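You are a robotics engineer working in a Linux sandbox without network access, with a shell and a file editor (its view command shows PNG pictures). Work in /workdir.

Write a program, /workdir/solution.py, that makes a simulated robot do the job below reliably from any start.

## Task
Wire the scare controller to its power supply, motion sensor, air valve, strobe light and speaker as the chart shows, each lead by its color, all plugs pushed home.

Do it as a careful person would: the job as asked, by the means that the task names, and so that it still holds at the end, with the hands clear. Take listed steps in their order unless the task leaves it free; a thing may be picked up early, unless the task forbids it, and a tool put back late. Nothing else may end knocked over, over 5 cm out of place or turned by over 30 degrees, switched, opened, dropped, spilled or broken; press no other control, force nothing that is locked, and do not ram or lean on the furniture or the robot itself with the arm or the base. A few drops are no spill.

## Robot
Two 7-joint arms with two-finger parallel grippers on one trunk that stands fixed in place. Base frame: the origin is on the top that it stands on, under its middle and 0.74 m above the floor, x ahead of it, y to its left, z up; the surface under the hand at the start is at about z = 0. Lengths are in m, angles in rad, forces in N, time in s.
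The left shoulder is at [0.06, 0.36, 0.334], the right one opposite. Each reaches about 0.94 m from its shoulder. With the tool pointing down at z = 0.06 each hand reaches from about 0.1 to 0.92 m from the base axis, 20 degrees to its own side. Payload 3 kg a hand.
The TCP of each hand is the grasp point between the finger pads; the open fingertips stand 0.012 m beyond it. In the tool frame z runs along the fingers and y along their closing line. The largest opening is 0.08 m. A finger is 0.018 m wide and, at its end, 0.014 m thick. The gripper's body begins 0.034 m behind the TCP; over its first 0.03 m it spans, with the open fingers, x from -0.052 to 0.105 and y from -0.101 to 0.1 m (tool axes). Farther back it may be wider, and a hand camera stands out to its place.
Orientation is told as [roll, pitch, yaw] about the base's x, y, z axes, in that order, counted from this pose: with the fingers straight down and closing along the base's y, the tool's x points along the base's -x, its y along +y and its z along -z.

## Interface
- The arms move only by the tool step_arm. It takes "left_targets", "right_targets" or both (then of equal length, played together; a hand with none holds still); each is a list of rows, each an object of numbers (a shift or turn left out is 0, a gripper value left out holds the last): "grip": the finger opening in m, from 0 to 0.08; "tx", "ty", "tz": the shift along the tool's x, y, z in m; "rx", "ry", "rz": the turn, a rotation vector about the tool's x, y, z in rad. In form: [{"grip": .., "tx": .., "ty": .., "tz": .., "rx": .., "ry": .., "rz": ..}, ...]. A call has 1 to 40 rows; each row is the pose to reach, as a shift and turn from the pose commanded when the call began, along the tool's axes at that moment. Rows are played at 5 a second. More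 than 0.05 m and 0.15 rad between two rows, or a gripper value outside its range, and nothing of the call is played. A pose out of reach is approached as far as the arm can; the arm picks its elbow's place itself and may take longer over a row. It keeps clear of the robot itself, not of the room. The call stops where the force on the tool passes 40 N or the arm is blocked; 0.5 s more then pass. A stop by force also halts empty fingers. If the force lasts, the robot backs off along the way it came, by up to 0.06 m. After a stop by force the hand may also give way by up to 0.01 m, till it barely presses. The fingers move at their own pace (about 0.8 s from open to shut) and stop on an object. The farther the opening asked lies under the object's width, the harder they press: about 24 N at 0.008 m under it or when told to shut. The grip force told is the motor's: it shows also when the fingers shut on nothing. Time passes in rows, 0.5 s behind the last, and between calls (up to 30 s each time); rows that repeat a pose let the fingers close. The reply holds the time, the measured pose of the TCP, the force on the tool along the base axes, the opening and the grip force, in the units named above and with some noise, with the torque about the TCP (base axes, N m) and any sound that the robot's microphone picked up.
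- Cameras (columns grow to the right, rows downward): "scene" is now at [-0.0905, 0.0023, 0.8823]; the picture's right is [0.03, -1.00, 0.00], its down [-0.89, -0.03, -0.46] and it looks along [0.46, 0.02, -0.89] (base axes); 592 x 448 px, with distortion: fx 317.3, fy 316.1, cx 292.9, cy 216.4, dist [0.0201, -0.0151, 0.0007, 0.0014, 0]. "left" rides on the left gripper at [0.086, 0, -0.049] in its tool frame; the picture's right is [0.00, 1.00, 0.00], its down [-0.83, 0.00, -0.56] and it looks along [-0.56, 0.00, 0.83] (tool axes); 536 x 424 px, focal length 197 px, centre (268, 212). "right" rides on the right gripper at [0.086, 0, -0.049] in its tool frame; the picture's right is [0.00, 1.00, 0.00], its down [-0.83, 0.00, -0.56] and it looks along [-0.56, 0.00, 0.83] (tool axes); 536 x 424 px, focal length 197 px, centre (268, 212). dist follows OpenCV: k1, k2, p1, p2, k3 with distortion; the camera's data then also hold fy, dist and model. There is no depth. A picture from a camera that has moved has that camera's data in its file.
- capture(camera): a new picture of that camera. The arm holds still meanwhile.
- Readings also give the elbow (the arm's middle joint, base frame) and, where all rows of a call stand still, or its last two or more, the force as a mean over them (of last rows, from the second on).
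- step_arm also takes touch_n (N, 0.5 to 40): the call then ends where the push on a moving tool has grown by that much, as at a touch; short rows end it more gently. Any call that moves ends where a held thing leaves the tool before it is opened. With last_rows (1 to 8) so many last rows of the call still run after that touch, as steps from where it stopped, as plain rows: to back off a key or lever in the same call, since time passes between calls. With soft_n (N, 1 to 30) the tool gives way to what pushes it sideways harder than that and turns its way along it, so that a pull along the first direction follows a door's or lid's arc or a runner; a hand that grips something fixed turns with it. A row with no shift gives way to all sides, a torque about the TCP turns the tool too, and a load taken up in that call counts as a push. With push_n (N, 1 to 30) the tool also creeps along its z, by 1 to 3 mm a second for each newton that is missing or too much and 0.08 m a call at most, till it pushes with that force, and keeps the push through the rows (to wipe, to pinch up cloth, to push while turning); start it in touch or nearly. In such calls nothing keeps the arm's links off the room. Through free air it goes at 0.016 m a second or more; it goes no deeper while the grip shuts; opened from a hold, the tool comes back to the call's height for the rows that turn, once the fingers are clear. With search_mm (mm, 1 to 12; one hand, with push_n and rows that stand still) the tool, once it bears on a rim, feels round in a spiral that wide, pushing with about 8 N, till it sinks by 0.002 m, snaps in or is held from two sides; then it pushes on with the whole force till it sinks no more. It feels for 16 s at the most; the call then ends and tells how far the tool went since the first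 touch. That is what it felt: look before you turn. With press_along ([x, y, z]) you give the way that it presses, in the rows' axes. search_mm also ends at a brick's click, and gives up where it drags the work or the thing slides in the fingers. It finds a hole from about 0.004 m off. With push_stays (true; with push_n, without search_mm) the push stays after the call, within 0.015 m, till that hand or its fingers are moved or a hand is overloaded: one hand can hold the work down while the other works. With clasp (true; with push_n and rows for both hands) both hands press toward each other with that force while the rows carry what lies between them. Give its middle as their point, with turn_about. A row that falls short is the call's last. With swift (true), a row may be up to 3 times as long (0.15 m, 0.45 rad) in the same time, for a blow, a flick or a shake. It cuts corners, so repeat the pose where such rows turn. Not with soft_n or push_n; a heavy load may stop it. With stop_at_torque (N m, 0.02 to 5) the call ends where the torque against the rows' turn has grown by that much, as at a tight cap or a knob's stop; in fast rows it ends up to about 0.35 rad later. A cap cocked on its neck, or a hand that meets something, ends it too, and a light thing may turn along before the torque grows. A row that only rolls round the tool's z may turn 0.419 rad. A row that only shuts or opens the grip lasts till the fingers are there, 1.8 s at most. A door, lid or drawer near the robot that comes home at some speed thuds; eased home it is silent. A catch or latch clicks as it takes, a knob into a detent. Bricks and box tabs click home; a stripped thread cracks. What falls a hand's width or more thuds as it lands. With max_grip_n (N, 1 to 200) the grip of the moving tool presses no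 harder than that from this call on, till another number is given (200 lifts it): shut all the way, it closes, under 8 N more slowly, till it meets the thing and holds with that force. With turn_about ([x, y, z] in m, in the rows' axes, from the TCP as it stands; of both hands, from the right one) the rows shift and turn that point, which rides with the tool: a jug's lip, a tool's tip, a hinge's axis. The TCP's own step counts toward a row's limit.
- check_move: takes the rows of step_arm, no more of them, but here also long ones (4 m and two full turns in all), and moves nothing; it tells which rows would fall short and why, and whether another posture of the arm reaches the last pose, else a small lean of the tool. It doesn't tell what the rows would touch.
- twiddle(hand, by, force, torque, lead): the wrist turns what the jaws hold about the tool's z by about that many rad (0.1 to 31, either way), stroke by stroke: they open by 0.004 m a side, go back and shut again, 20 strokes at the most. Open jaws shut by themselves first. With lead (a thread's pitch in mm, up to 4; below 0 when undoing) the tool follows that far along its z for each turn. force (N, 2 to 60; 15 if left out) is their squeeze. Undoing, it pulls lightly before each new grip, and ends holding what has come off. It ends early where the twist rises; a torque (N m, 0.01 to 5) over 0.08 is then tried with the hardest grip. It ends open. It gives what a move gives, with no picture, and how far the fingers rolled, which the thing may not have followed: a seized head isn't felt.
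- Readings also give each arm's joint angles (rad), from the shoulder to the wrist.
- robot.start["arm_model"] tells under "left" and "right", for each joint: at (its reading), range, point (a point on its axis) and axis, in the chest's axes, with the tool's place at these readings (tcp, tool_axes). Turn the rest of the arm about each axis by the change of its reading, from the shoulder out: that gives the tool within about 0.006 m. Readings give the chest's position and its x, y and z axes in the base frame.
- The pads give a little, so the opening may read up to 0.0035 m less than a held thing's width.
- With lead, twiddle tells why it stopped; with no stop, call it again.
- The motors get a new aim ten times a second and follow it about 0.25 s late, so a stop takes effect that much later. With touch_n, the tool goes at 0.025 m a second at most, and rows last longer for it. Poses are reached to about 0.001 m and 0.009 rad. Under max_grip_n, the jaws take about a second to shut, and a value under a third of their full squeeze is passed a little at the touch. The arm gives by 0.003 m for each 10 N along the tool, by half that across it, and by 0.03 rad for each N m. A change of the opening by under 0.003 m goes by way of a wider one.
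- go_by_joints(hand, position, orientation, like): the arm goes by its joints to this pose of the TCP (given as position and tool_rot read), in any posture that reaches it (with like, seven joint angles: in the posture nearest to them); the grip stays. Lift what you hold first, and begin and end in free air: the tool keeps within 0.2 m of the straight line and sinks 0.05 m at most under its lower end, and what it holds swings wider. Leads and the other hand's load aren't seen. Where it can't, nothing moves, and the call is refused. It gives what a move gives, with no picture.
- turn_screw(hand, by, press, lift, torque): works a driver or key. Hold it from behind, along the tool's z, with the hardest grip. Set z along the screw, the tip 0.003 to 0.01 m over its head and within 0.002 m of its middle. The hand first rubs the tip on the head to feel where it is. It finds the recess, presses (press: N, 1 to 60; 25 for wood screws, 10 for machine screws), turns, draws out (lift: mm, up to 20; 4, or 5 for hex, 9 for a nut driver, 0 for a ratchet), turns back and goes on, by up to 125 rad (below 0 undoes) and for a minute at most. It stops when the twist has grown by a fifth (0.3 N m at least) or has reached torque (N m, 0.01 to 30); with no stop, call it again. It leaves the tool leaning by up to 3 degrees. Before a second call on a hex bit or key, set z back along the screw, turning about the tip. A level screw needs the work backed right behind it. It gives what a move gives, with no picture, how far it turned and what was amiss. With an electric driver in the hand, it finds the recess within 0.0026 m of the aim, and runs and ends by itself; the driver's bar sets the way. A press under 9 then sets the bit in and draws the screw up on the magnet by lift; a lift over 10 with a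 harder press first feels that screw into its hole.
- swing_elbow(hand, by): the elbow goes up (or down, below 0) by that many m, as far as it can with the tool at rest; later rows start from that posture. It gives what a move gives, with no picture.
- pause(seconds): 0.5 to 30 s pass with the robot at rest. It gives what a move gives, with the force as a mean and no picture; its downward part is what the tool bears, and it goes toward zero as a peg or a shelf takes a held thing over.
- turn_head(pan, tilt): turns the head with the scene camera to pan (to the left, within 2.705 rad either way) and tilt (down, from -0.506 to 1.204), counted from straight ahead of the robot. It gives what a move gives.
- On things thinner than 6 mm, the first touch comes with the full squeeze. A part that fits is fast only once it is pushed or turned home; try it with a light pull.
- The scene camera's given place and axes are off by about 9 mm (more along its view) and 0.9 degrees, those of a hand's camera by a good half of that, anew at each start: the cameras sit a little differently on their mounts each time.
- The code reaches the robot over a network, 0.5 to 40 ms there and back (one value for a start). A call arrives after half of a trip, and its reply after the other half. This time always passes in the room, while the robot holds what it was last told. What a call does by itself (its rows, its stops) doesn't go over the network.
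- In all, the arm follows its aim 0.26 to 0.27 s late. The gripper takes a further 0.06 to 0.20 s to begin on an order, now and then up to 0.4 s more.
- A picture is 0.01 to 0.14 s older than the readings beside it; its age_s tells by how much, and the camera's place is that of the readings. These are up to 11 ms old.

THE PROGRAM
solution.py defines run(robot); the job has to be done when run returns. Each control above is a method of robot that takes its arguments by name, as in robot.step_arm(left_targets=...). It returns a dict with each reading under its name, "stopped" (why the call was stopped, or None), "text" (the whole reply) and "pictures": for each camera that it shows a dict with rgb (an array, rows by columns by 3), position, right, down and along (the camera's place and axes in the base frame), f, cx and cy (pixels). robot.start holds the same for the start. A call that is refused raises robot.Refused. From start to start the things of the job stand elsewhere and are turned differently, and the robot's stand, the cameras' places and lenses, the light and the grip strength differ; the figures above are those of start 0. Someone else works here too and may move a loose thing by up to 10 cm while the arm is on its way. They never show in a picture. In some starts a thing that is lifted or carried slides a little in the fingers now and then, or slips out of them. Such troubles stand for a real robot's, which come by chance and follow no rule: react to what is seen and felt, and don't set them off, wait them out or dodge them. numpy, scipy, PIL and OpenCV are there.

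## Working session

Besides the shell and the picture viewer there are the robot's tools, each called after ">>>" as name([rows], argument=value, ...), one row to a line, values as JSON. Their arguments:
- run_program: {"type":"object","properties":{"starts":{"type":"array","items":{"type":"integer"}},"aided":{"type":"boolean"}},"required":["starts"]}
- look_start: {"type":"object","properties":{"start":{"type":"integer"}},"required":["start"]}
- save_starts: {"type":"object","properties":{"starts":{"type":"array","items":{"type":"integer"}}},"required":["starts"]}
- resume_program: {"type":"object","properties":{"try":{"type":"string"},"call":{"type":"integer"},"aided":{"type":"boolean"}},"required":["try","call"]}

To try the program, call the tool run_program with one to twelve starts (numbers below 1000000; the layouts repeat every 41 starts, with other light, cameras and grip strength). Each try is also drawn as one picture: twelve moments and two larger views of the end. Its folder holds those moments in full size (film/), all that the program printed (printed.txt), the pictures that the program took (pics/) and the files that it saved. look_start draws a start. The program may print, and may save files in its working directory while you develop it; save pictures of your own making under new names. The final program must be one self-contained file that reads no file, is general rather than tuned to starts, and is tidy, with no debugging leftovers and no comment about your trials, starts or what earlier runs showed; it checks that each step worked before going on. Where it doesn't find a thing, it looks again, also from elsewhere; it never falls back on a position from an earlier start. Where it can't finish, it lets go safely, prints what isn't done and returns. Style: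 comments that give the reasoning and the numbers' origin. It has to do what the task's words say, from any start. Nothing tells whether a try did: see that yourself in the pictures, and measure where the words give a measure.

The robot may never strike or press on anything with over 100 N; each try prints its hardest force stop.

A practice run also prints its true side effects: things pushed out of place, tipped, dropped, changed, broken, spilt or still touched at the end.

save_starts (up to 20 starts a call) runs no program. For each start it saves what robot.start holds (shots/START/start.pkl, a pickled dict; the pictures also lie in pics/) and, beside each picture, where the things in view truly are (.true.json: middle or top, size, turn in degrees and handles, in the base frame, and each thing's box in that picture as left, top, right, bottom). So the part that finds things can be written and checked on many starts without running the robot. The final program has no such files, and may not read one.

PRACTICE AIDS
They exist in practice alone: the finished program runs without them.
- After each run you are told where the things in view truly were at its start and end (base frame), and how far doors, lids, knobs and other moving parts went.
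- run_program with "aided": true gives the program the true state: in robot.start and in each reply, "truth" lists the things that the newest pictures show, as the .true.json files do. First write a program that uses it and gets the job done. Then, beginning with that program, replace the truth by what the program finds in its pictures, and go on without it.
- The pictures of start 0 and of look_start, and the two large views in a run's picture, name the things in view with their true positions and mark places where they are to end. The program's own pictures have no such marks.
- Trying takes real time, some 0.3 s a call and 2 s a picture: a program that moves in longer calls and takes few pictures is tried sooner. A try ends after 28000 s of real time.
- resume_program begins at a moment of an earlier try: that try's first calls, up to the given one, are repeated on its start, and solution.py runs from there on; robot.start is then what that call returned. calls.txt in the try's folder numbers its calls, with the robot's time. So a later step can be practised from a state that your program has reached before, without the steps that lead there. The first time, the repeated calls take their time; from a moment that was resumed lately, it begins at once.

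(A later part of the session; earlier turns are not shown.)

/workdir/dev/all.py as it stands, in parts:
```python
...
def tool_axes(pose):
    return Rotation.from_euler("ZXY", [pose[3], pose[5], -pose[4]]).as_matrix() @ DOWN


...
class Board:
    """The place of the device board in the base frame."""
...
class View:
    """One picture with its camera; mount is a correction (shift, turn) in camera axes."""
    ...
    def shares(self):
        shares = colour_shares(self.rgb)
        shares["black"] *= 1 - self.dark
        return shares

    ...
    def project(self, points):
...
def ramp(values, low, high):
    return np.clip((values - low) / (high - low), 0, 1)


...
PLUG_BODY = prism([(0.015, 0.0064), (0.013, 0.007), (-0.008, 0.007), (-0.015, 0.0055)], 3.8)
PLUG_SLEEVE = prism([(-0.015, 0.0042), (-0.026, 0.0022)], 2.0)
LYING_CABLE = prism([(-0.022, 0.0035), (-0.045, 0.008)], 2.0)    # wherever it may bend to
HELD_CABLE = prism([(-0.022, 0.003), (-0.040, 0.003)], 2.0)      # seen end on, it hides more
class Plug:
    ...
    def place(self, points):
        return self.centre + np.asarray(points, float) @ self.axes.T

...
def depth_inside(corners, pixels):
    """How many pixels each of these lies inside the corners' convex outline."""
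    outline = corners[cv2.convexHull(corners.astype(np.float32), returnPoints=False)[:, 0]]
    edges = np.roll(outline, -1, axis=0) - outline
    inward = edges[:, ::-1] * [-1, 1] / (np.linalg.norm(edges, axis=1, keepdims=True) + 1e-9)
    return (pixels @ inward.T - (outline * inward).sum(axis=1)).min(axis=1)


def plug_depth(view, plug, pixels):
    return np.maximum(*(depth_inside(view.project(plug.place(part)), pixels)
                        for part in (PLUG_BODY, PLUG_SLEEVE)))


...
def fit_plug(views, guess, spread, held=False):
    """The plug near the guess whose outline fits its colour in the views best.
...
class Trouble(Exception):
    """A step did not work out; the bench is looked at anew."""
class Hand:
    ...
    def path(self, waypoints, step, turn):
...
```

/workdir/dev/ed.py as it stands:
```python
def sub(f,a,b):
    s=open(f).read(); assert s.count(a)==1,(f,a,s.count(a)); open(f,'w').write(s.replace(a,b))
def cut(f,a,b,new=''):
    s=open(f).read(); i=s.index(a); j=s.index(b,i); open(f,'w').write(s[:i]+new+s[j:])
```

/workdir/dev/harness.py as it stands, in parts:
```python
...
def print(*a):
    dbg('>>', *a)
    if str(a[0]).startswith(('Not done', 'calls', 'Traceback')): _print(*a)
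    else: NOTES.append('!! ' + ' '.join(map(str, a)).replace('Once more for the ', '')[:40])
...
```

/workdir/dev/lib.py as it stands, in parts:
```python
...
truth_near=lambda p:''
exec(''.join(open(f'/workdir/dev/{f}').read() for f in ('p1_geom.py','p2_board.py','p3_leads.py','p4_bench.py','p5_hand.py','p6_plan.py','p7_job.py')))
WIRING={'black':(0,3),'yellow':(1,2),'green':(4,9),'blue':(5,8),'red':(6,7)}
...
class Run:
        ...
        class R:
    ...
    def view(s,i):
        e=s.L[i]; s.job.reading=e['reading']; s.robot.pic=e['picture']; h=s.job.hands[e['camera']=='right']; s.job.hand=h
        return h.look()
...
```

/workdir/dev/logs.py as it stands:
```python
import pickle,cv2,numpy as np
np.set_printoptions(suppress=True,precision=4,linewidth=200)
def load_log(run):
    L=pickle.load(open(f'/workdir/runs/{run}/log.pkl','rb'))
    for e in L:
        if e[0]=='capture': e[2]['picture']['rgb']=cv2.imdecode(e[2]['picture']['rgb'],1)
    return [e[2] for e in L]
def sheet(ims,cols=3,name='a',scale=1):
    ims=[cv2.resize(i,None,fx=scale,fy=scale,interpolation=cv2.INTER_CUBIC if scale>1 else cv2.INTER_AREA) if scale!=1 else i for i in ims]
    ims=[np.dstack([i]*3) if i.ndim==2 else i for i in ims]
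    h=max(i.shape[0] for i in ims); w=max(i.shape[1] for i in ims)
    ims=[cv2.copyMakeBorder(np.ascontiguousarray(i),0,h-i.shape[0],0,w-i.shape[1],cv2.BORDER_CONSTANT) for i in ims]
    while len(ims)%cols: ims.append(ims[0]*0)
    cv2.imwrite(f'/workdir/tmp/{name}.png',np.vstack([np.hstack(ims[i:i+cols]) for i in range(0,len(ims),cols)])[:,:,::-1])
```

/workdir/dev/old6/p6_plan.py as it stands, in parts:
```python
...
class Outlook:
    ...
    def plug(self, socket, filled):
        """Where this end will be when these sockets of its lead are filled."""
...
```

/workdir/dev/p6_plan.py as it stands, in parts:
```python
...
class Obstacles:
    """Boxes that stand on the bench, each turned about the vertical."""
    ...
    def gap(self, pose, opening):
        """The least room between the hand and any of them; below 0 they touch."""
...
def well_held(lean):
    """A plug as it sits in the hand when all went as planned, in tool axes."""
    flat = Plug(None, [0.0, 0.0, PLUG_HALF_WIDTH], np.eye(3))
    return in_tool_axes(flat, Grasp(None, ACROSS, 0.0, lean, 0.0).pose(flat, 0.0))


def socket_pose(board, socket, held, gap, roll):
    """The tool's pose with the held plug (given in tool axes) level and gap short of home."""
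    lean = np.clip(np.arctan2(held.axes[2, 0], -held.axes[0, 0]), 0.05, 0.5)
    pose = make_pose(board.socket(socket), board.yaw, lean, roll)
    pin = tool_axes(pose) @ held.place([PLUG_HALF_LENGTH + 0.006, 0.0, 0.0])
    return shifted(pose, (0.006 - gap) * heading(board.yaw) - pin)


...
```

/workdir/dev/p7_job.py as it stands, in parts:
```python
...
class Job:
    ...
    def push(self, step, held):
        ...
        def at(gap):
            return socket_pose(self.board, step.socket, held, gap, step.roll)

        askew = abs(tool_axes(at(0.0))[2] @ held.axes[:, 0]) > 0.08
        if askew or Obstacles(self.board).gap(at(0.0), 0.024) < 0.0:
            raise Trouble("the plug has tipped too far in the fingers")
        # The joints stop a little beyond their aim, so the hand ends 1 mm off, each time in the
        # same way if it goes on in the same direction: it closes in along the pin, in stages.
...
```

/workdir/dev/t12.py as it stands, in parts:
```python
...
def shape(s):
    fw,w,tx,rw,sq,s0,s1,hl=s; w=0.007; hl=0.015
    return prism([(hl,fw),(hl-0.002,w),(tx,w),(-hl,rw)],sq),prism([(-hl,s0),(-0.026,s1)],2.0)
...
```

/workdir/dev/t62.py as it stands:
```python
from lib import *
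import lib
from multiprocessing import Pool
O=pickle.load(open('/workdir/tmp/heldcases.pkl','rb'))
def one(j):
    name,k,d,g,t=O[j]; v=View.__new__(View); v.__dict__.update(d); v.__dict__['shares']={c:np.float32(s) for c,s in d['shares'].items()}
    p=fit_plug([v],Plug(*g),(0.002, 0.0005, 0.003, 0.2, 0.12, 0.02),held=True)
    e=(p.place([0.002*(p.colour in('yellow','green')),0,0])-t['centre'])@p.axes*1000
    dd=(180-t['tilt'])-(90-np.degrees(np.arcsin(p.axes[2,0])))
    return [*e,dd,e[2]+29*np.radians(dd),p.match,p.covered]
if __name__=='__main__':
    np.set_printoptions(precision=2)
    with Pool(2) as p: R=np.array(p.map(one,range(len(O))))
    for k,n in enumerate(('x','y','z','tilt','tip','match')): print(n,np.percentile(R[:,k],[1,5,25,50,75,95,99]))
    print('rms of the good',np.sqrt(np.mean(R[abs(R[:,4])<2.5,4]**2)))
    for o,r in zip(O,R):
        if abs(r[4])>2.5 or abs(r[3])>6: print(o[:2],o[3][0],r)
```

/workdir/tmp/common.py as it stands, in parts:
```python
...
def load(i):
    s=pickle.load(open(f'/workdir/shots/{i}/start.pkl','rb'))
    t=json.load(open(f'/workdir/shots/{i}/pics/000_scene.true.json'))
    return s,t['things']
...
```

```bash
cd /workdir/dev; cat > t64.py <<'E'
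from lib import *
import lib
from multiprocessing import Pool
O=pickle.load(open('/workdir/tmp/heldcases.pkl','rb'))
K,MODE,D=int(sys.argv[1]),sys.argv[2],int(sys.argv[3])
def pixels_round(view, plug, reach, held):
    corners = view.project(plug.place(np.vstack([PLUG_BODY, PLUG_SLEEVE])))
    low = np.maximum(corners.min(axis=0) - reach, 0).astype(int)
    high = np.minimum(corners.max(axis=0) + reach + 1, view.rgb.shape[1::-1]).astype(int)
    pixels = np.mgrid[low[0]:max(high[0], low[0]), low[1]:max(high[1], low[1])].reshape(2, -1).T
    pixels = pixels[plug_depth(view, plug, pixels) > -reach]
    cable = view.project(plug.place(HELD_CABLE if held else LYING_CABLE))
    pixels = pixels[depth_inside(cable, pixels) < -1.0]
    share=ramp(view.shares[plug.colour],0.1,0.4)
    thick=cv2.morphologyEx(share,cv2.MORPH_OPEN,cv2.getStructuringElement(cv2.MORPH_ELLIPSE,(K,K)))
    if MODE=='drop':
        thin=share-cv2.dilate(thick,np.ones((D,D)))
        pixels=pixels[thin[pixels[:,1],pixels[:,0]]<0.3]
    elif MODE=='zero': share=np.minimum(share,cv2.dilate(thick,np.ones((D,D))))
    at = pixels[:, 1], pixels[:, 0]
    others = [s[at] for colour, s in view.shares.items() if colour != plug.colour]
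    return pixels, share[at], np.max(others, axis=0)
lib.pixels_round=pixels_round
def one(j):
    name,k,d,g,t=O[j]; v=View.__new__(View); v.__dict__.update(d); v.__dict__['shares']={c:np.float32(s) for c,s in d['shares'].items()}
    p=fit_plug([v],Plug(*g),(0.002, 0.0005, 0.003, 0.2, 0.12, 0.02),held=True)
    e=(p.place([0.002*(p.colour in('yellow','green')),0,0])-t['centre'])@p.axes*1000
    dd=(180-t['tilt'])-(90-np.degrees(np.arcsin(p.axes[2,0])))
    return [*e,dd,e[2]+29*np.radians(dd),p.match,p.covered]
if __name__=='__main__':
    np.set_printoptions(precision=2)
    with Pool(2) as p: R=np.array(p.map(one,range(len(O))))
    print(sys.argv[1:])
    for k,n in enumerate(('x','y','z','tilt','tip','match')):
        if k>2: print(n,np.percentile(R[:,k],[1,5,25,50,75,95,99]))
    print('rms of the good',np.sqrt(np.mean(R[abs(R[:,4])<2.5,4]**2)))
    for o,r in zip(O,R):
        if abs(r[4])>2.5 or abs(r[3])>6: print(o[:2],o[3][0],r)
E
python3 t64.py 15 drop 1; python3 t64.py 15 zero 1;  python3 t64.py 13 zero 3
```

```text
['15', 'drop', '1']
tilt [-5.82 -3.33 -1.14 -0.41  0.3   1.62  5.8 ]
tip [-2.43 -1.54 -0.68 -0.17  0.33  0.91  4.7 ]
match [0.94 0.96 0.97 0.98 0.98 0.99 0.99]
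rms of the good 0.7496226743900278
('020_start34', 179) red [  4.69   0.87   0.04 -29.94 -15.12   0.9    0.  ]
('020_start34', 186) red [ 2.85 -0.22  0.77  5.31  3.46  0.96  0.  ]
('023_start58', 80) black [ 1.52  0.23 -0.56 -4.08 -2.63  0.97  0.  ]
('023_start63', 39) yellow [-9.69  0.84  2.83 -7.26 -0.85  0.97  0.02]
('023_start63', 40) yellow [-7.32  0.05  2.19 -6.28 -0.99  0.97  0.  ]
('025_start59', 44) blue [ 0.65  0.4  -2.42 -6.08 -5.49  0.89  0.26]
('025_start59', 189) green [-1.99  0.21  2.95  6.05  6.01  0.98  0.  ]
('025_start59', 190) green [-1.5  -0.09  3.    6.95  6.52  0.98  0.  ]
('025_start59', 191) green [-2.07  0.67  3.3   7.4   7.04  0.98  0.  ]
('025_start59', 197) green [-1.3   0.2   2.82  5.77  5.74  0.97  0.  ]
('025_start59', 198) green [-1.25 -0.01  3.56  7.44  7.33  0.98  0.  ]
('025_start70', 87) black [-0.09  0.33  0.04 -5.29 -2.64  0.97  0.  ]
('025_start73', 74) red [-0.13  0.71  1.44  6.24  4.6   0.97  0.  ]
('025_start92', 56) yellow [-2.8   0.33  1.36  3.38  3.07  0.93  0.  ]
('025_start92', 114) green [-13.48  -0.06   4.26 -10.89  -1.25   0.98   0.  ]
['15', 'zero', '1']
tilt [-6.63 -3.96 -1.54 -0.67  0.08  1.57  5.14]
tip [-3.09 -1.91 -0.94 -0.33  0.17  0.76  4.18]
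match [0.93 0.95 0.96 0.97 0.97 0.98 0.98]
rms of the good 0.8328341234244495
('020_start33', 156) black [  1.98  -1.21   2.12 -13.46  -4.69   0.9    0.01]
('020_start34', 154) black [ 0.04  0.32 -0.7  -3.88 -2.67  0.95  0.  ]
('020_start34', 179) red [  4.75   0.88   0.04 -29.87 -15.08   0.89   0.  ]
('020_start34', 186) red [ 2.85 -0.22  0.79  5.09  3.37  0.95  0.  ]
('021_start0', 59) black [-4.17 -0.37  0.12 -5.59 -2.71  0.95  0.  ]
('021_start35', 28) yellow [ 0.19 -0.47 -0.79 -3.62 -2.62  0.95  0.  ]
('021_start38', 98) black [ 0.56  0.35 -0.41 -5.3  -3.09  0.95  0.  ]
('023_start54', 28) yellow [-0.65  0.5  -0.83 -3.37 -2.54  0.96  0.  ]
('023_start56', 86) black [ 0.83  0.64 -0.35 -4.78 -2.78  0.95  0.  ]
('023_start58', 80) black [ 1.78  0.18 -0.53 -5.56 -3.34  0.94  0.  ]
('023_start63', 39) yellow [-9.59  0.96  2.65 -7.97 -1.38  0.96  0.02]
('023_start63', 40) yellow [-7.29  0.02  2.07 -6.63 -1.28  0.96  0.  ]
('025_start59', 44) blue [ 0.74  0.39 -2.58 -6.67 -5.96  0.88  0.26]
('025_start59', 189) green [-1.91  0.05  2.54  5.81  5.48  0.97  0.  ]
('025_start59', 190) green [-1.35 -0.13  2.6   6.49  5.88  0.97  0.  ]
('025_start59', 191) green [-1.57  1.3   2.71  7.88  6.7   0.97  0.  ]
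('025_start59', 197) green [-1.41  0.19  2.48  4.76  4.89  0.96  0.  ]
('025_start59', 198) green [-0.95 -0.23  2.86  7.36  6.58  0.96  0.  ]
('025_start68', 69) black [ 0.15  0.09 -0.36 -4.41 -2.59  0.95  0.  ]
('025_start69', 91) black [ 0.01  0.44 -0.28 -5.67 -3.15  0.95  0.  ]
('025_start70', 87) black [ 0.34  0.26 -0.43 -5.04 -2.98  0.95  0.  ]
('025_start73', 74) red [0.16 0.83 1.26 5.63 4.11 0.96 0.  ]
('025_start74', 120) black [-2.64  0.34  1.76 -6.11 -1.33  0.96  0.  ]
('025_start92', 56) yellow [-2.46  0.44  1.01  4.56  3.32  0.93  0.  ]
('025_start92', 114) green [-13.36  -0.26   4.12 -11.24  -1.57   0.97   0.  ]
('025_start92', 120) black [-1.06  0.2   0.01 -5.53 -2.79  0.95  0.  ]
['13', 'zero', '3']
tilt [-5.11 -2.76 -0.98 -0.26  0.44  1.7   6.45]
tip [-2.26 -1.32 -0.53 -0.02  0.4   1.    5.02]
match [0.94 0.95 0.97 0.97 0.98 0.98 0.98]
rms of the good 0.70037238100134
('020_start33', 156) black [  0.53  -0.73   2.13 -12.11  -4.     0.94   0.02]
('020_start34', 179) red [  4.55   0.96  -0.   -30.19 -15.28   0.88   0.  ]
('020_start34', 186) red [ 2.83 -0.2   0.78  5.37  3.5   0.95  0.  ]
('023_start63', 39) yellow [-9.69  0.82  2.86 -7.46 -0.92  0.97  0.02]
('023_start63', 40) yellow [-7.3   0.04  2.2  -6.27 -0.97  0.96  0.  ]
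('025_start59', 44) blue [ 0.5   0.4  -1.94 -3.95 -3.94  0.88  0.29]
('025_start59', 189) green [-1.95  0.29  3.05  6.42  6.3   0.97  0.  ]
('025_start59', 190) green [-1.45  0.    3.09  7.39  6.83  0.97  0.  ]
('025_start59', 191) green [-1.97  0.93  3.37  8.21  7.53  0.97  0.  ]
('025_start59', 197) green [-0.94  0.99  2.76  7.52  6.56  0.97  0.  ]
('025_start59', 198) green [-1.08  0.31  3.47  8.06  7.55  0.97  0.  ]
('025_start59', 199) green [-0.77  0.35  1.31  4.96  3.82  0.95  0.  ]
('025_start73', 74) red [-0.16  0.73  1.45  6.8   4.9   0.97  0.  ]
('025_start92', 56) yellow [-3.09  0.3   1.58  3.04  3.12  0.93  0.  ]
('025_start92', 114) green [-13.44  -0.09   4.3  -10.72  -1.12   0.97   0.  ]
```

```bash
cd /workdir/dev; python3 t64.py 15 drop 3; cat p4_bench.py; sed -n 1,95p p1_geom.py
```

```text
['15', 'drop', '3']
tilt [-4.97 -2.6  -0.98 -0.26  0.44  1.73  6.47]
tip [-2.21 -1.31 -0.52 -0.01  0.4   1.    5.01]
match [0.94 0.96 0.97 0.97 0.98 0.98 0.98]
rms of the good 0.6960210267743264
('020_start34', 179) red [  4.61   0.94   0.03 -30.22 -15.27   0.88   0.  ]
('020_start34', 186) red [ 2.83 -0.2   0.78  5.37  3.5   0.95  0.  ]
('023_start63', 39) yellow [-9.69  0.82  2.86 -7.46 -0.92  0.97  0.02]
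('023_start63', 40) yellow [-7.3   0.04  2.2  -6.27 -0.97  0.96  0.  ]
('025_start59', 44) blue [ 0.5   0.4  -1.96 -4.05 -4.01  0.88  0.29]
('025_start59', 189) green [-1.99  0.24  3.11  6.45  6.37  0.98  0.  ]
('025_start59', 190) green [-1.5  -0.09  3.13  7.32  6.83  0.98  0.  ]
('025_start59', 191) green [-2.11  0.73  3.43  7.93  7.44  0.98  0.  ]
('025_start59', 197) green [-1.24  0.24  2.98  6.6   6.32  0.97  0.  ]
('025_start59', 198) green [-1.28 -0.    3.72  7.91  7.72  0.98  0.  ]
('025_start59', 199) green [-0.85  0.39  1.16  4.06  3.22  0.97  0.  ]
('025_start73', 74) red [-0.15  0.7   1.51  6.66  4.88  0.97  0.  ]
('025_start92', 56) yellow [-3.01  0.31  1.53  3.18  3.14  0.93  0.  ]
('025_start92', 114) green [-13.44  -0.09   4.3  -10.72  -1.12   0.97   0.  ]


# ---------------------------------------------------------------- the bench from above
CELL = 0.002
GRID = patch_of(np.arange(-0.42, -0.012, CELL), np.arange(WALL_Y, 0.46, CELL), 0.006)
LYING = (0.004, 0.004, 0.001, 0.0, 0.03, 0.3)    # spread of a lying plug about a first guess


def lengths_along(line):
    return np.r_[0.0, np.cumsum(np.linalg.norm(np.diff(line, axis=0), axis=1))]


def shows_seated(views, board, socket, colour):
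    """Whether a plug's rear end shows in front of this socket.  The rest of it is seen against
    the device, whose glossy face takes on any colour."""
    rear = patch_of(np.linspace(-0.037, -0.028, 4), np.linspace(-0.003, 0.003, 4), 0.001)
    view = min(views, key=lambda view: view.slant(board.socket(socket)))
    return view.sample(view.shares[colour], board.to_base(SOCKETS[socket] + rear)).mean() > 0.52


class Bench:
    """What the overhead views show: a map for each colour, and the loose plugs."""

    def __init__(self, views, board):
        self.views, self.board = views, board
        points = board.to_base(GRID)
        # Each cell is taken from the view that looks at it most steeply: the leads that are
        # plugged in arch through the air, and from aside they seem to lie elsewhere.
        slants = [view.slant(points)
                  + 9 * (view.sample(1.0 - np.float32(view.dark | view.blind), points) < 1)
                  for view in views]
        self.choice = np.argmin(slants, axis=0)
        self.seen = np.min(slants, axis=0) < 9
        self.seen &= ~((GRID[..., 1] > 0.372) & (GRID[..., 0] > -0.235))     # the stand
        self.seen &= np.linalg.norm(points[..., :2], axis=2) > 0.09          # the mast
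        for side in (1, -1):
            self.seen &= np.linalg.norm(points[..., :2] - shoulder(side)[:2], axis=2) > 0.085
        self.maps = {colour: self.seen * np.choose(self.choice, [
            view.sample(view.shares[colour], points) for view in views]) for colour in HUES}
        self.plugs = {colour: self.find_plugs(colour) for colour in HUES}

    def cell(self, points):
        index = np.round((self.board.from_base(points) - GRID[0, 0]) / CELL).astype(int)
        return tuple(np.clip(index[..., k], 0, GRID.shape[k] - 1) for k in (0, 1))

    def view_of(self, point):
        return self.views[self.choice[self.cell(point)]]

    def find_plugs(self, colour):
        """The two best plug-shaped patches of this colour."""
        own = self.maps[colour].astype(np.float32)
        others = np.max([m for c, m in self.maps.items() if c != colour], axis=0)
        filled = np.maximum(own, 0.5 * others).astype(np.float32)    # a lead may lie over it
        x, y = np.mgrid[-9:10, -9:10] * CELL
        angles = np.arange(0, np.pi, np.pi / 12)
        scores = []
        for angle in angles:
            along, across = (x * np.cos(a) + y * np.sin(a) for a in (angle, angle + np.pi / 2))
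            body = np.float32((abs(along) < 0.0125) & (abs(across) < 0.0055))
            scores.append(np.minimum(cv2.filter2D(filled, -1, body / body.sum()),
                                     cv2.filter2D(own, -1, 1.3 * body / body.sum())))
        score = np.max(scores, axis=0)
        plugs = []
        for _ in range(7):
            at = np.unravel_index(score.argmax(), score.shape)
            if score[at] < 0.6:
                break
            centre = self.board.to_base([*GRID[at][:2], PLUG_HALF_WIDTH])
            yaw = self.board.yaw + angles[np.argmax([s[at] for s in scores])]
            # The sleeve and the cable behind it tell the plug's rear from its front.
            both = [fit_plug([self.view_of(centre)], Plug(colour, centre, turn_z(way)), LYING)
                    for way in (yaw, yaw + np.pi)]
            plug = max(both, key=lambda p: p.match + 0.4 * self.tail(p))
            if plug.match > 0.6 and plug.covered < 0.45:     # else it is another plug's shadow
                plugs.append(plug)
            for spot in (centre, *plug.place([[0.008, 0, 0], [-0.008, 0, 0], [-0.022, 0, 0]])):
                distance = np.linalg.norm((GRID - self.board.from_base(spot))[..., :2], axis=2)
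                score[distance < 0.011] = 0
        plugs.sort(key=lambda p: 0.5 * p.covered - p.match)
        return [plug for i, plug in enumerate(plugs) if all(
            np.linalg.norm(plug.centre - better.centre) > 0.013 for better in plugs[:i])][:2]

    def tail(self, plug):
        """How much of its cable (0 to 1) shows behind the plug, beyond the length of a pin."""
        ways = np.array([heading(angle) for angle in np.linspace(-0.8, 0.8, 25)])
        fan = [[-0.022, 0.0, 0.0] - radius * ways for radius in np.arange(0.008, 0.036, 0.002)]
        return self.cables(plug.place(fan), [plug.colour]).max(axis=1).mean()

    def cables(self, points, colours):
        """How much (0 to 1) of a lead with one of these colours lies at each of the points."""
        at = self.cell(points)
        shares = [self.maps[colour][at] for colour in colours]
        return ramp(np.max(shares + [np.zeros(at[0].shape)], axis=0), 0.1, 0.4)

    def crossings(self, plug, course, colours):
        """How far behind the plug's middle leads of these colours pass over it or its cable."""
        line = np.vstack([plug.place([[0.023, 0.0, 0.0], [-0.023, 0.0, 0.0]]), course[2:]])
        behind = np.arange(-0.023, 0.048, 0.001)
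        line = np.stack([np.interp(behind + 0.023, lengths_along(line), v) for v in line.T], axis=1)
        aside = np.cross(np.gradient(line, axis=0) / 0.001, [0.0, 0.0, 1.0])
        strip = line[:, None] + aside[:, None] * np.c_[[-0.005, -0.0015, 0.0, 0.0015, 0.005]]
        view = self.view_of(plug.centre)
        hidden = view.sample(view.shares[plug.colour], strip)[:, 1:4].max(axis=1) < 0.4
        over = np.zeros(len(line), bool)
        for colour in colours:
            other = view.sample(view.shares[colour], strip) > 0.4
            nearby = ndimage.maximum_filter1d(other, 21, axis=0)     # it goes on at both sides
            over |= hidden & other[:, 2] & nearby[:, 0] & nearby[:, 4]
        return behind[over]

    def trace(self, colour, start, end=None):
        """The cable's course from start to end; without an end, as far as it shows."""
        own = self.maps[colour]
        others = np.max([m for c, m in self.maps.items() if c != colour], axis=0)
        # The cheapest way follows the colour, ducks under other leads and avoids bare bench.
        cost = np.minimum(1 + 24 * ramp(own, 0.3, 0.05), 5 + 20 * ramp(others, 0.3, 0.05))
        cost[~self.seen] = 8
        index = np.arange(cost.size).reshape(cost.shape)
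        pairs = [(index[:-1], index[1:], 1.0), (index[:, :-1], index[:, 1:], 1.0),
                 (index[:-1, :-1], index[1:, 1:], 1.41), (index[:-1, 1:], index[1:, :-1], 1.41)]
        first, second = (np.concatenate([pair[k].ravel() for pair in pairs]) for k in (0, 1))
        length = np.concatenate([np.full(pair[0].size, pair[2]) for pair in pairs])
        graph = sparse.csr_matrix((length * (cost.flat[first] + cost.flat[second]) / 2,
                                   (first, second)), shape=(cost.size, cost.size))
        effort, before = dijkstra(graph, False, index[self.cell(start)], return_predecessors=True)
        if end is None:
            node = np.argmax(effort * (own.ravel() > 0.3) * (effort < 0.9 / CELL))
        else:
            node = index[self.cell(end)]
        course = []
        while node >= 0:
            course.append(GRID.reshape(-1, 3)[node])
            node = before[node]
        return self.board.to_base(ndimage.uniform_filter1d(course[::-1], 5, axis=0, mode="nearest"))
"""Wire the scare controller as its chart shows.

The hand cameras measure the board, read the chart and map the leads by colour.  Then, again
and again: look at the bench, choose one step and carry it out.  A step takes a plug to its
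socket, or first lays it where it can be taken well.  Nothing is assumed to have stayed where it
was, so a failed step only leads to another look.  At the end every plug is pressed home.
"""
import collections
import dataclasses
import functools
import itertools

import cv2
import numpy as np
from scipy import ndimage, sparse
from scipy.optimize import least_squares, minimize
from scipy.sparse.csgraph import dijkstra
from scipy.spatial.transform import Rotation

# ---------------------------------------------------------------- the job's things
# Board frame: origin on the bench under the controller's middle socket, x into the
# devices' front faces, y to the left, z up.  Sizes were measured in hand-camera
# pictures and by touch; where the board stands is found anew in every run.
SOCKET_Y = np.array([0.270, 0.170, 0.088, 0.044, 0.0, -0.044, -0.088, -0.170, -0.263, -0.370])
SOCKET_Z = 0.042
SOCKETS = np.stack([np.zeros(10), SOCKET_Y, np.full(10, SOCKET_Z)], axis=1)
CONTROLLER = ((0.0, 0.090), (-0.113, 0.113), (0.014, 0.078))
PLATE = ((-0.013, 0.110), (-0.416, 0.333), (0.0, 0.014))
DEVICES = ((0.0, 0.100), (-0.410, 0.320), (0.0, 0.078))
WALL_Y = -0.600
FIXTURES = [PLATE, DEVICES,
            ((0.010, 0.050), (0.150, 0.190), (0.0, 0.098)),          # the sensor's dome
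            ((0.028, 0.070), (-0.192, -0.148), (0.0, 0.112)),        # the valve's fittings
            ((-0.228, 0.100), (0.381, 0.700), (0.0, 0.020)),         # the stand of other parts
            ((-0.228, 0.100), (0.395, 0.700), (0.0, 0.100)),         # and what is on it
            ((-0.600, 0.400), (-0.900, WALL_Y), (0.0, 2.0))]         # the wall on the right
SEATED_PLUG = ((-0.042, 0.0), (-0.0095, 0.0095), (-0.009, 0.009))    # about its socket
CABLE_LENGTH = {"yellow": 0.43, "red": 0.43, "green": 0.50, "blue": 0.43, "black": 0.43}

HANDS = ("left", "right")
DOWN = np.diag([-1.0, 1.0, -1.0])        # the tool's axes at zero roll, pitch and yaw
CAMERA = np.array([0.086, 0.0, -0.049])  # in tool axes


def shoulder(side):
    return np.array([0.06, 0.36 * side, 0.334])


def turn_z(angle):
    c, s = np.cos(angle), np.sin(angle)
    return np.array([[c, -s, 0.0], [s, c, 0.0], [0.0, 0.0, 1.0]])


def make_pose(position, yaw=0.0, lean=0.0, roll=0.0):
    """A tool pose: it faces along yaw with its camera behind, the fingers lean forward,
    and the whole hand is then rolled about the level line that it faces along."""
    return np.array([*position, yaw, lean, roll], float)


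def tool_axes(pose):
    return Rotation.from_euler("ZXY", [pose[3], pose[5], -pose[4]]).as_matrix() @ DOWN


def shifted(pose, shift):
    return pose + np.r_[shift, 0.0, 0.0, 0.0]


def at_height(pose, z):
    return shifted(pose, [0.0, 0.0, z - pose[2]])


def heading(angle):
    return np.array([np.cos(angle), np.sin(angle), 0.0])


def wrap(angle):
    return (angle + np.pi) % (2 * np.pi) - np.pi


def box_corners(box):
    return np.array([[x, y, z] for x in box[0] for y in box[1] for z in box[2]])


def patch_of(xs, ys, z=0.0):
    """A level grid of points."""
    return np.stack(np.meshgrid(xs, ys, [z], indexing="ij"), axis=-1)[:, :, 0]


class Board:
    """The place of the device board in the base frame."""

    def __init__(self, x, y, yaw):
        self.origin = np.array([x, y, 0.0])
        self.yaw = yaw
        self.axes = turn_z(yaw)
```

```bash
cd /workdir/dev; cat > e8.py <<'E'
from ed import *
sub('p3_leads.py','''    pixels = pixels[depth_inside(cable, pixels) < -1.0]
    at = pixels[:, 1], pixels[:, 0]
    own = view.shares[plug.colour][at]
    others = [share[at] for colour, share in view.shares.items() if colour != plug.colour]
    # A held plug's top is seen at a flat angle, and there it mirrors the bench.
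    return pixels, ramp(own, 0.1, 0.4) if held else own, np.max(others, axis=0)
''','''    pixels = pixels[depth_inside(cable, pixels) < -1.0]
    own = view.shares[plug.colour]
    if held:
        # A held plug's top is seen at a flat angle, and there it mirrors the bench.  It is 28
        # pixels wide: anything half as thin is its cable again, passing in the background.
        own = ramp(own, 0.1, 0.4)
        disc = cv2.getStructuringElement(cv2.MORPH_ELLIPSE, (15, 15))
        thin = own - cv2.dilate(cv2.morphologyEx(own, cv2.MORPH_OPEN, disc), np.ones((3, 3)))
        pixels = pixels[thin[pixels[:, 1], pixels[:, 0]] < 0.3]
    at = pixels[:, 1], pixels[:, 0]
    others = [share[at] for colour, share in view.shares.items() if colour != plug.colour]
    return pixels, own[at], np.max(others, axis=0)
''')
sub('p6_plan.py','''def socket_pose(board, socket, held, gap, roll):
    """The tool's pose with the held plug (given in tool axes) level and gap short of home."""
    lean = np.clip(np.arctan2(held.axes[2, 0], -held.axes[0, 0]), 0.05, 0.5)
''','''def socket_pose(board, socket, held, gap, roll, tilt=0.0):
    """The tool's pose with the held plug (given in tool axes) gap short of home, its pin
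    level or raised by the tilt."""
    lean = np.arctan2(held.axes[2, 0], -held.axes[0, 0]) + tilt
''')
sub('p7_job.py','''            return socket_pose(self.board, step.socket, held, gap, step.roll)

        askew = abs(tool_axes(at(0.0))[2] @ held.axes[:, 0]) > 0.08
        if askew or Obstacles(self.board).gap(at(0.0), 0.024) < 0.0:
            raise Trouble("the plug has tipped too far in the fingers")
''','''            return socket_pose(self.board, step.socket, held, gap, step.roll, tilt)

        # The hand leans as the plug has tipped in it; a socket forgives up to 0.08 rad.
        for tilt in (0.0, 0.04, -0.04, 0.08, -0.08):
            if -0.15 < at(0.0)[4] < 0.55 and Obstacles(self.board).gap(at(0.0), 0.024) > 0.0:
                break
        else:
            raise Trouble("the plug has tipped too far in the fingers")
''')
E
python3 e8.py; bash build.sh; python3 t62.py | head -8; python3 - <<'E'
import sys; sys.path.insert(0,'/workdir/dev')
from lib import *
b=Board(0.451,0.045,0.0); O=Obstacles(b)
for s in range(10):
    print(s,[round(O.gap(socket_pose(b,s,well_held(l),0,0),0.024)*1000,1) for l in (-0.15,-0.1,-0.05,0,0.05,0.1,0.26,0.4,0.5,0.55)])
p=socket_pose(b,3,well_held(0.26),0,0,0.08); print((tool_axes(p)@well_held(0.26).axes[:,0]))
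E
```

```text
x [-3.99 -1.85 -0.82 -0.25  0.37  1.36  2.63]
y [-0.64 -0.47 -0.14  0.17  0.47  0.82  0.96]
z [-1.3  -0.96 -0.3   0.11  0.52  1.07  2.99]
tilt [-4.97 -2.6  -0.98 -0.26  0.44  1.73  6.47]
tip [-2.21 -1.31 -0.52 -0.01  0.4   1.    5.01]
match [0.94 0.96 0.97 0.97 0.98 0.98 0.98]
rms of the good 0.6960210267743264
('020_start34', 179) red [  4.61   0.94   0.03 -30.22 -15.27   0.88   0.  ]
0 [np.float64(-0.1), np.float64(1.5), np.float64(2.7), np.float64(4.0), np.float64(5.4), np.float64(5.6), np.float64(5.5), np.float64(5.9), np.float64(6.5), np.float64(6.8)]
1 [np.float64(-6.1), np.float64(-8.2), np.float64(-7.6), np.float64(-4.5), np.float64(-1.5), np.float64(1.3), np.float64(5.5), np.float64(5.9), np.float64(6.5), np.float64(6.8)]
2 [np.float64(-0.1), np.float64(1.5), np.float64(2.7), np.float64(4.0), np.float64(5.4), np.float64(5.6), np.float64(5.5), np.float64(5.9), np.float64(6.5), np.float64(6.8)]
3 [np.float64(-0.1), np.float64(1.5), np.float64(2.7), np.float64(4.0), np.float64(5.4), np.float64(5.6), np.float64(5.5), np.float64(5.9), np.float64(6.5), np.float64(6.8)]
4 [np.float64(-0.1), np.float64(1.5), np.float64(2.7), np.float64(4.0), np.float64(5.4), np.float64(5.6), np.float64(5.5), np.float64(5.9), np.float64(6.5), np.float64(6.8)]
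5 [np.float64(-0.1), np.float64(1.5), np.float64(2.7), np.float64(4.0), np.float64(5.4), np.float64(5.6), np.float64(5.5), np.float64(5.9), np.float64(6.5), np.float64(6.8)]
6 [np.float64(-0.1), np.float64(1.5), np.float64(2.7), np.float64(4.0), np.float64(5.4), np.float64(5.6), np.float64(5.5), np.float64(5.9), np.float64(6.5), np.float64(6.8)]
7 [np.float64(-15.9), np.float64(-13.8), np.float64(-11.5), np.float64(-9.0), np.float64(-6.3), np.float64(-3.5), np.float64(5.5), np.float64(5.9), np.float64(6.5), np.float64(6.8)]
8 [np.float64(-0.1), np.float64(1.5), np.float64(2.7), np.float64(4.0), np.float64(5.4), np.float64(5.6), np.float64(5.5), np.float64(5.9), np.float64(6.5), np.float64(6.8)]
9 [np.float64(-0.1), np.float64(1.5), np.float64(2.7), np.float64(4.0), np.float64(5.4), np.float64(5.6), np.float64(5.5), np.float64(5.9), np.float64(6.5), np.float64(6.8)]
[0.9968 0.     0.0799]
```

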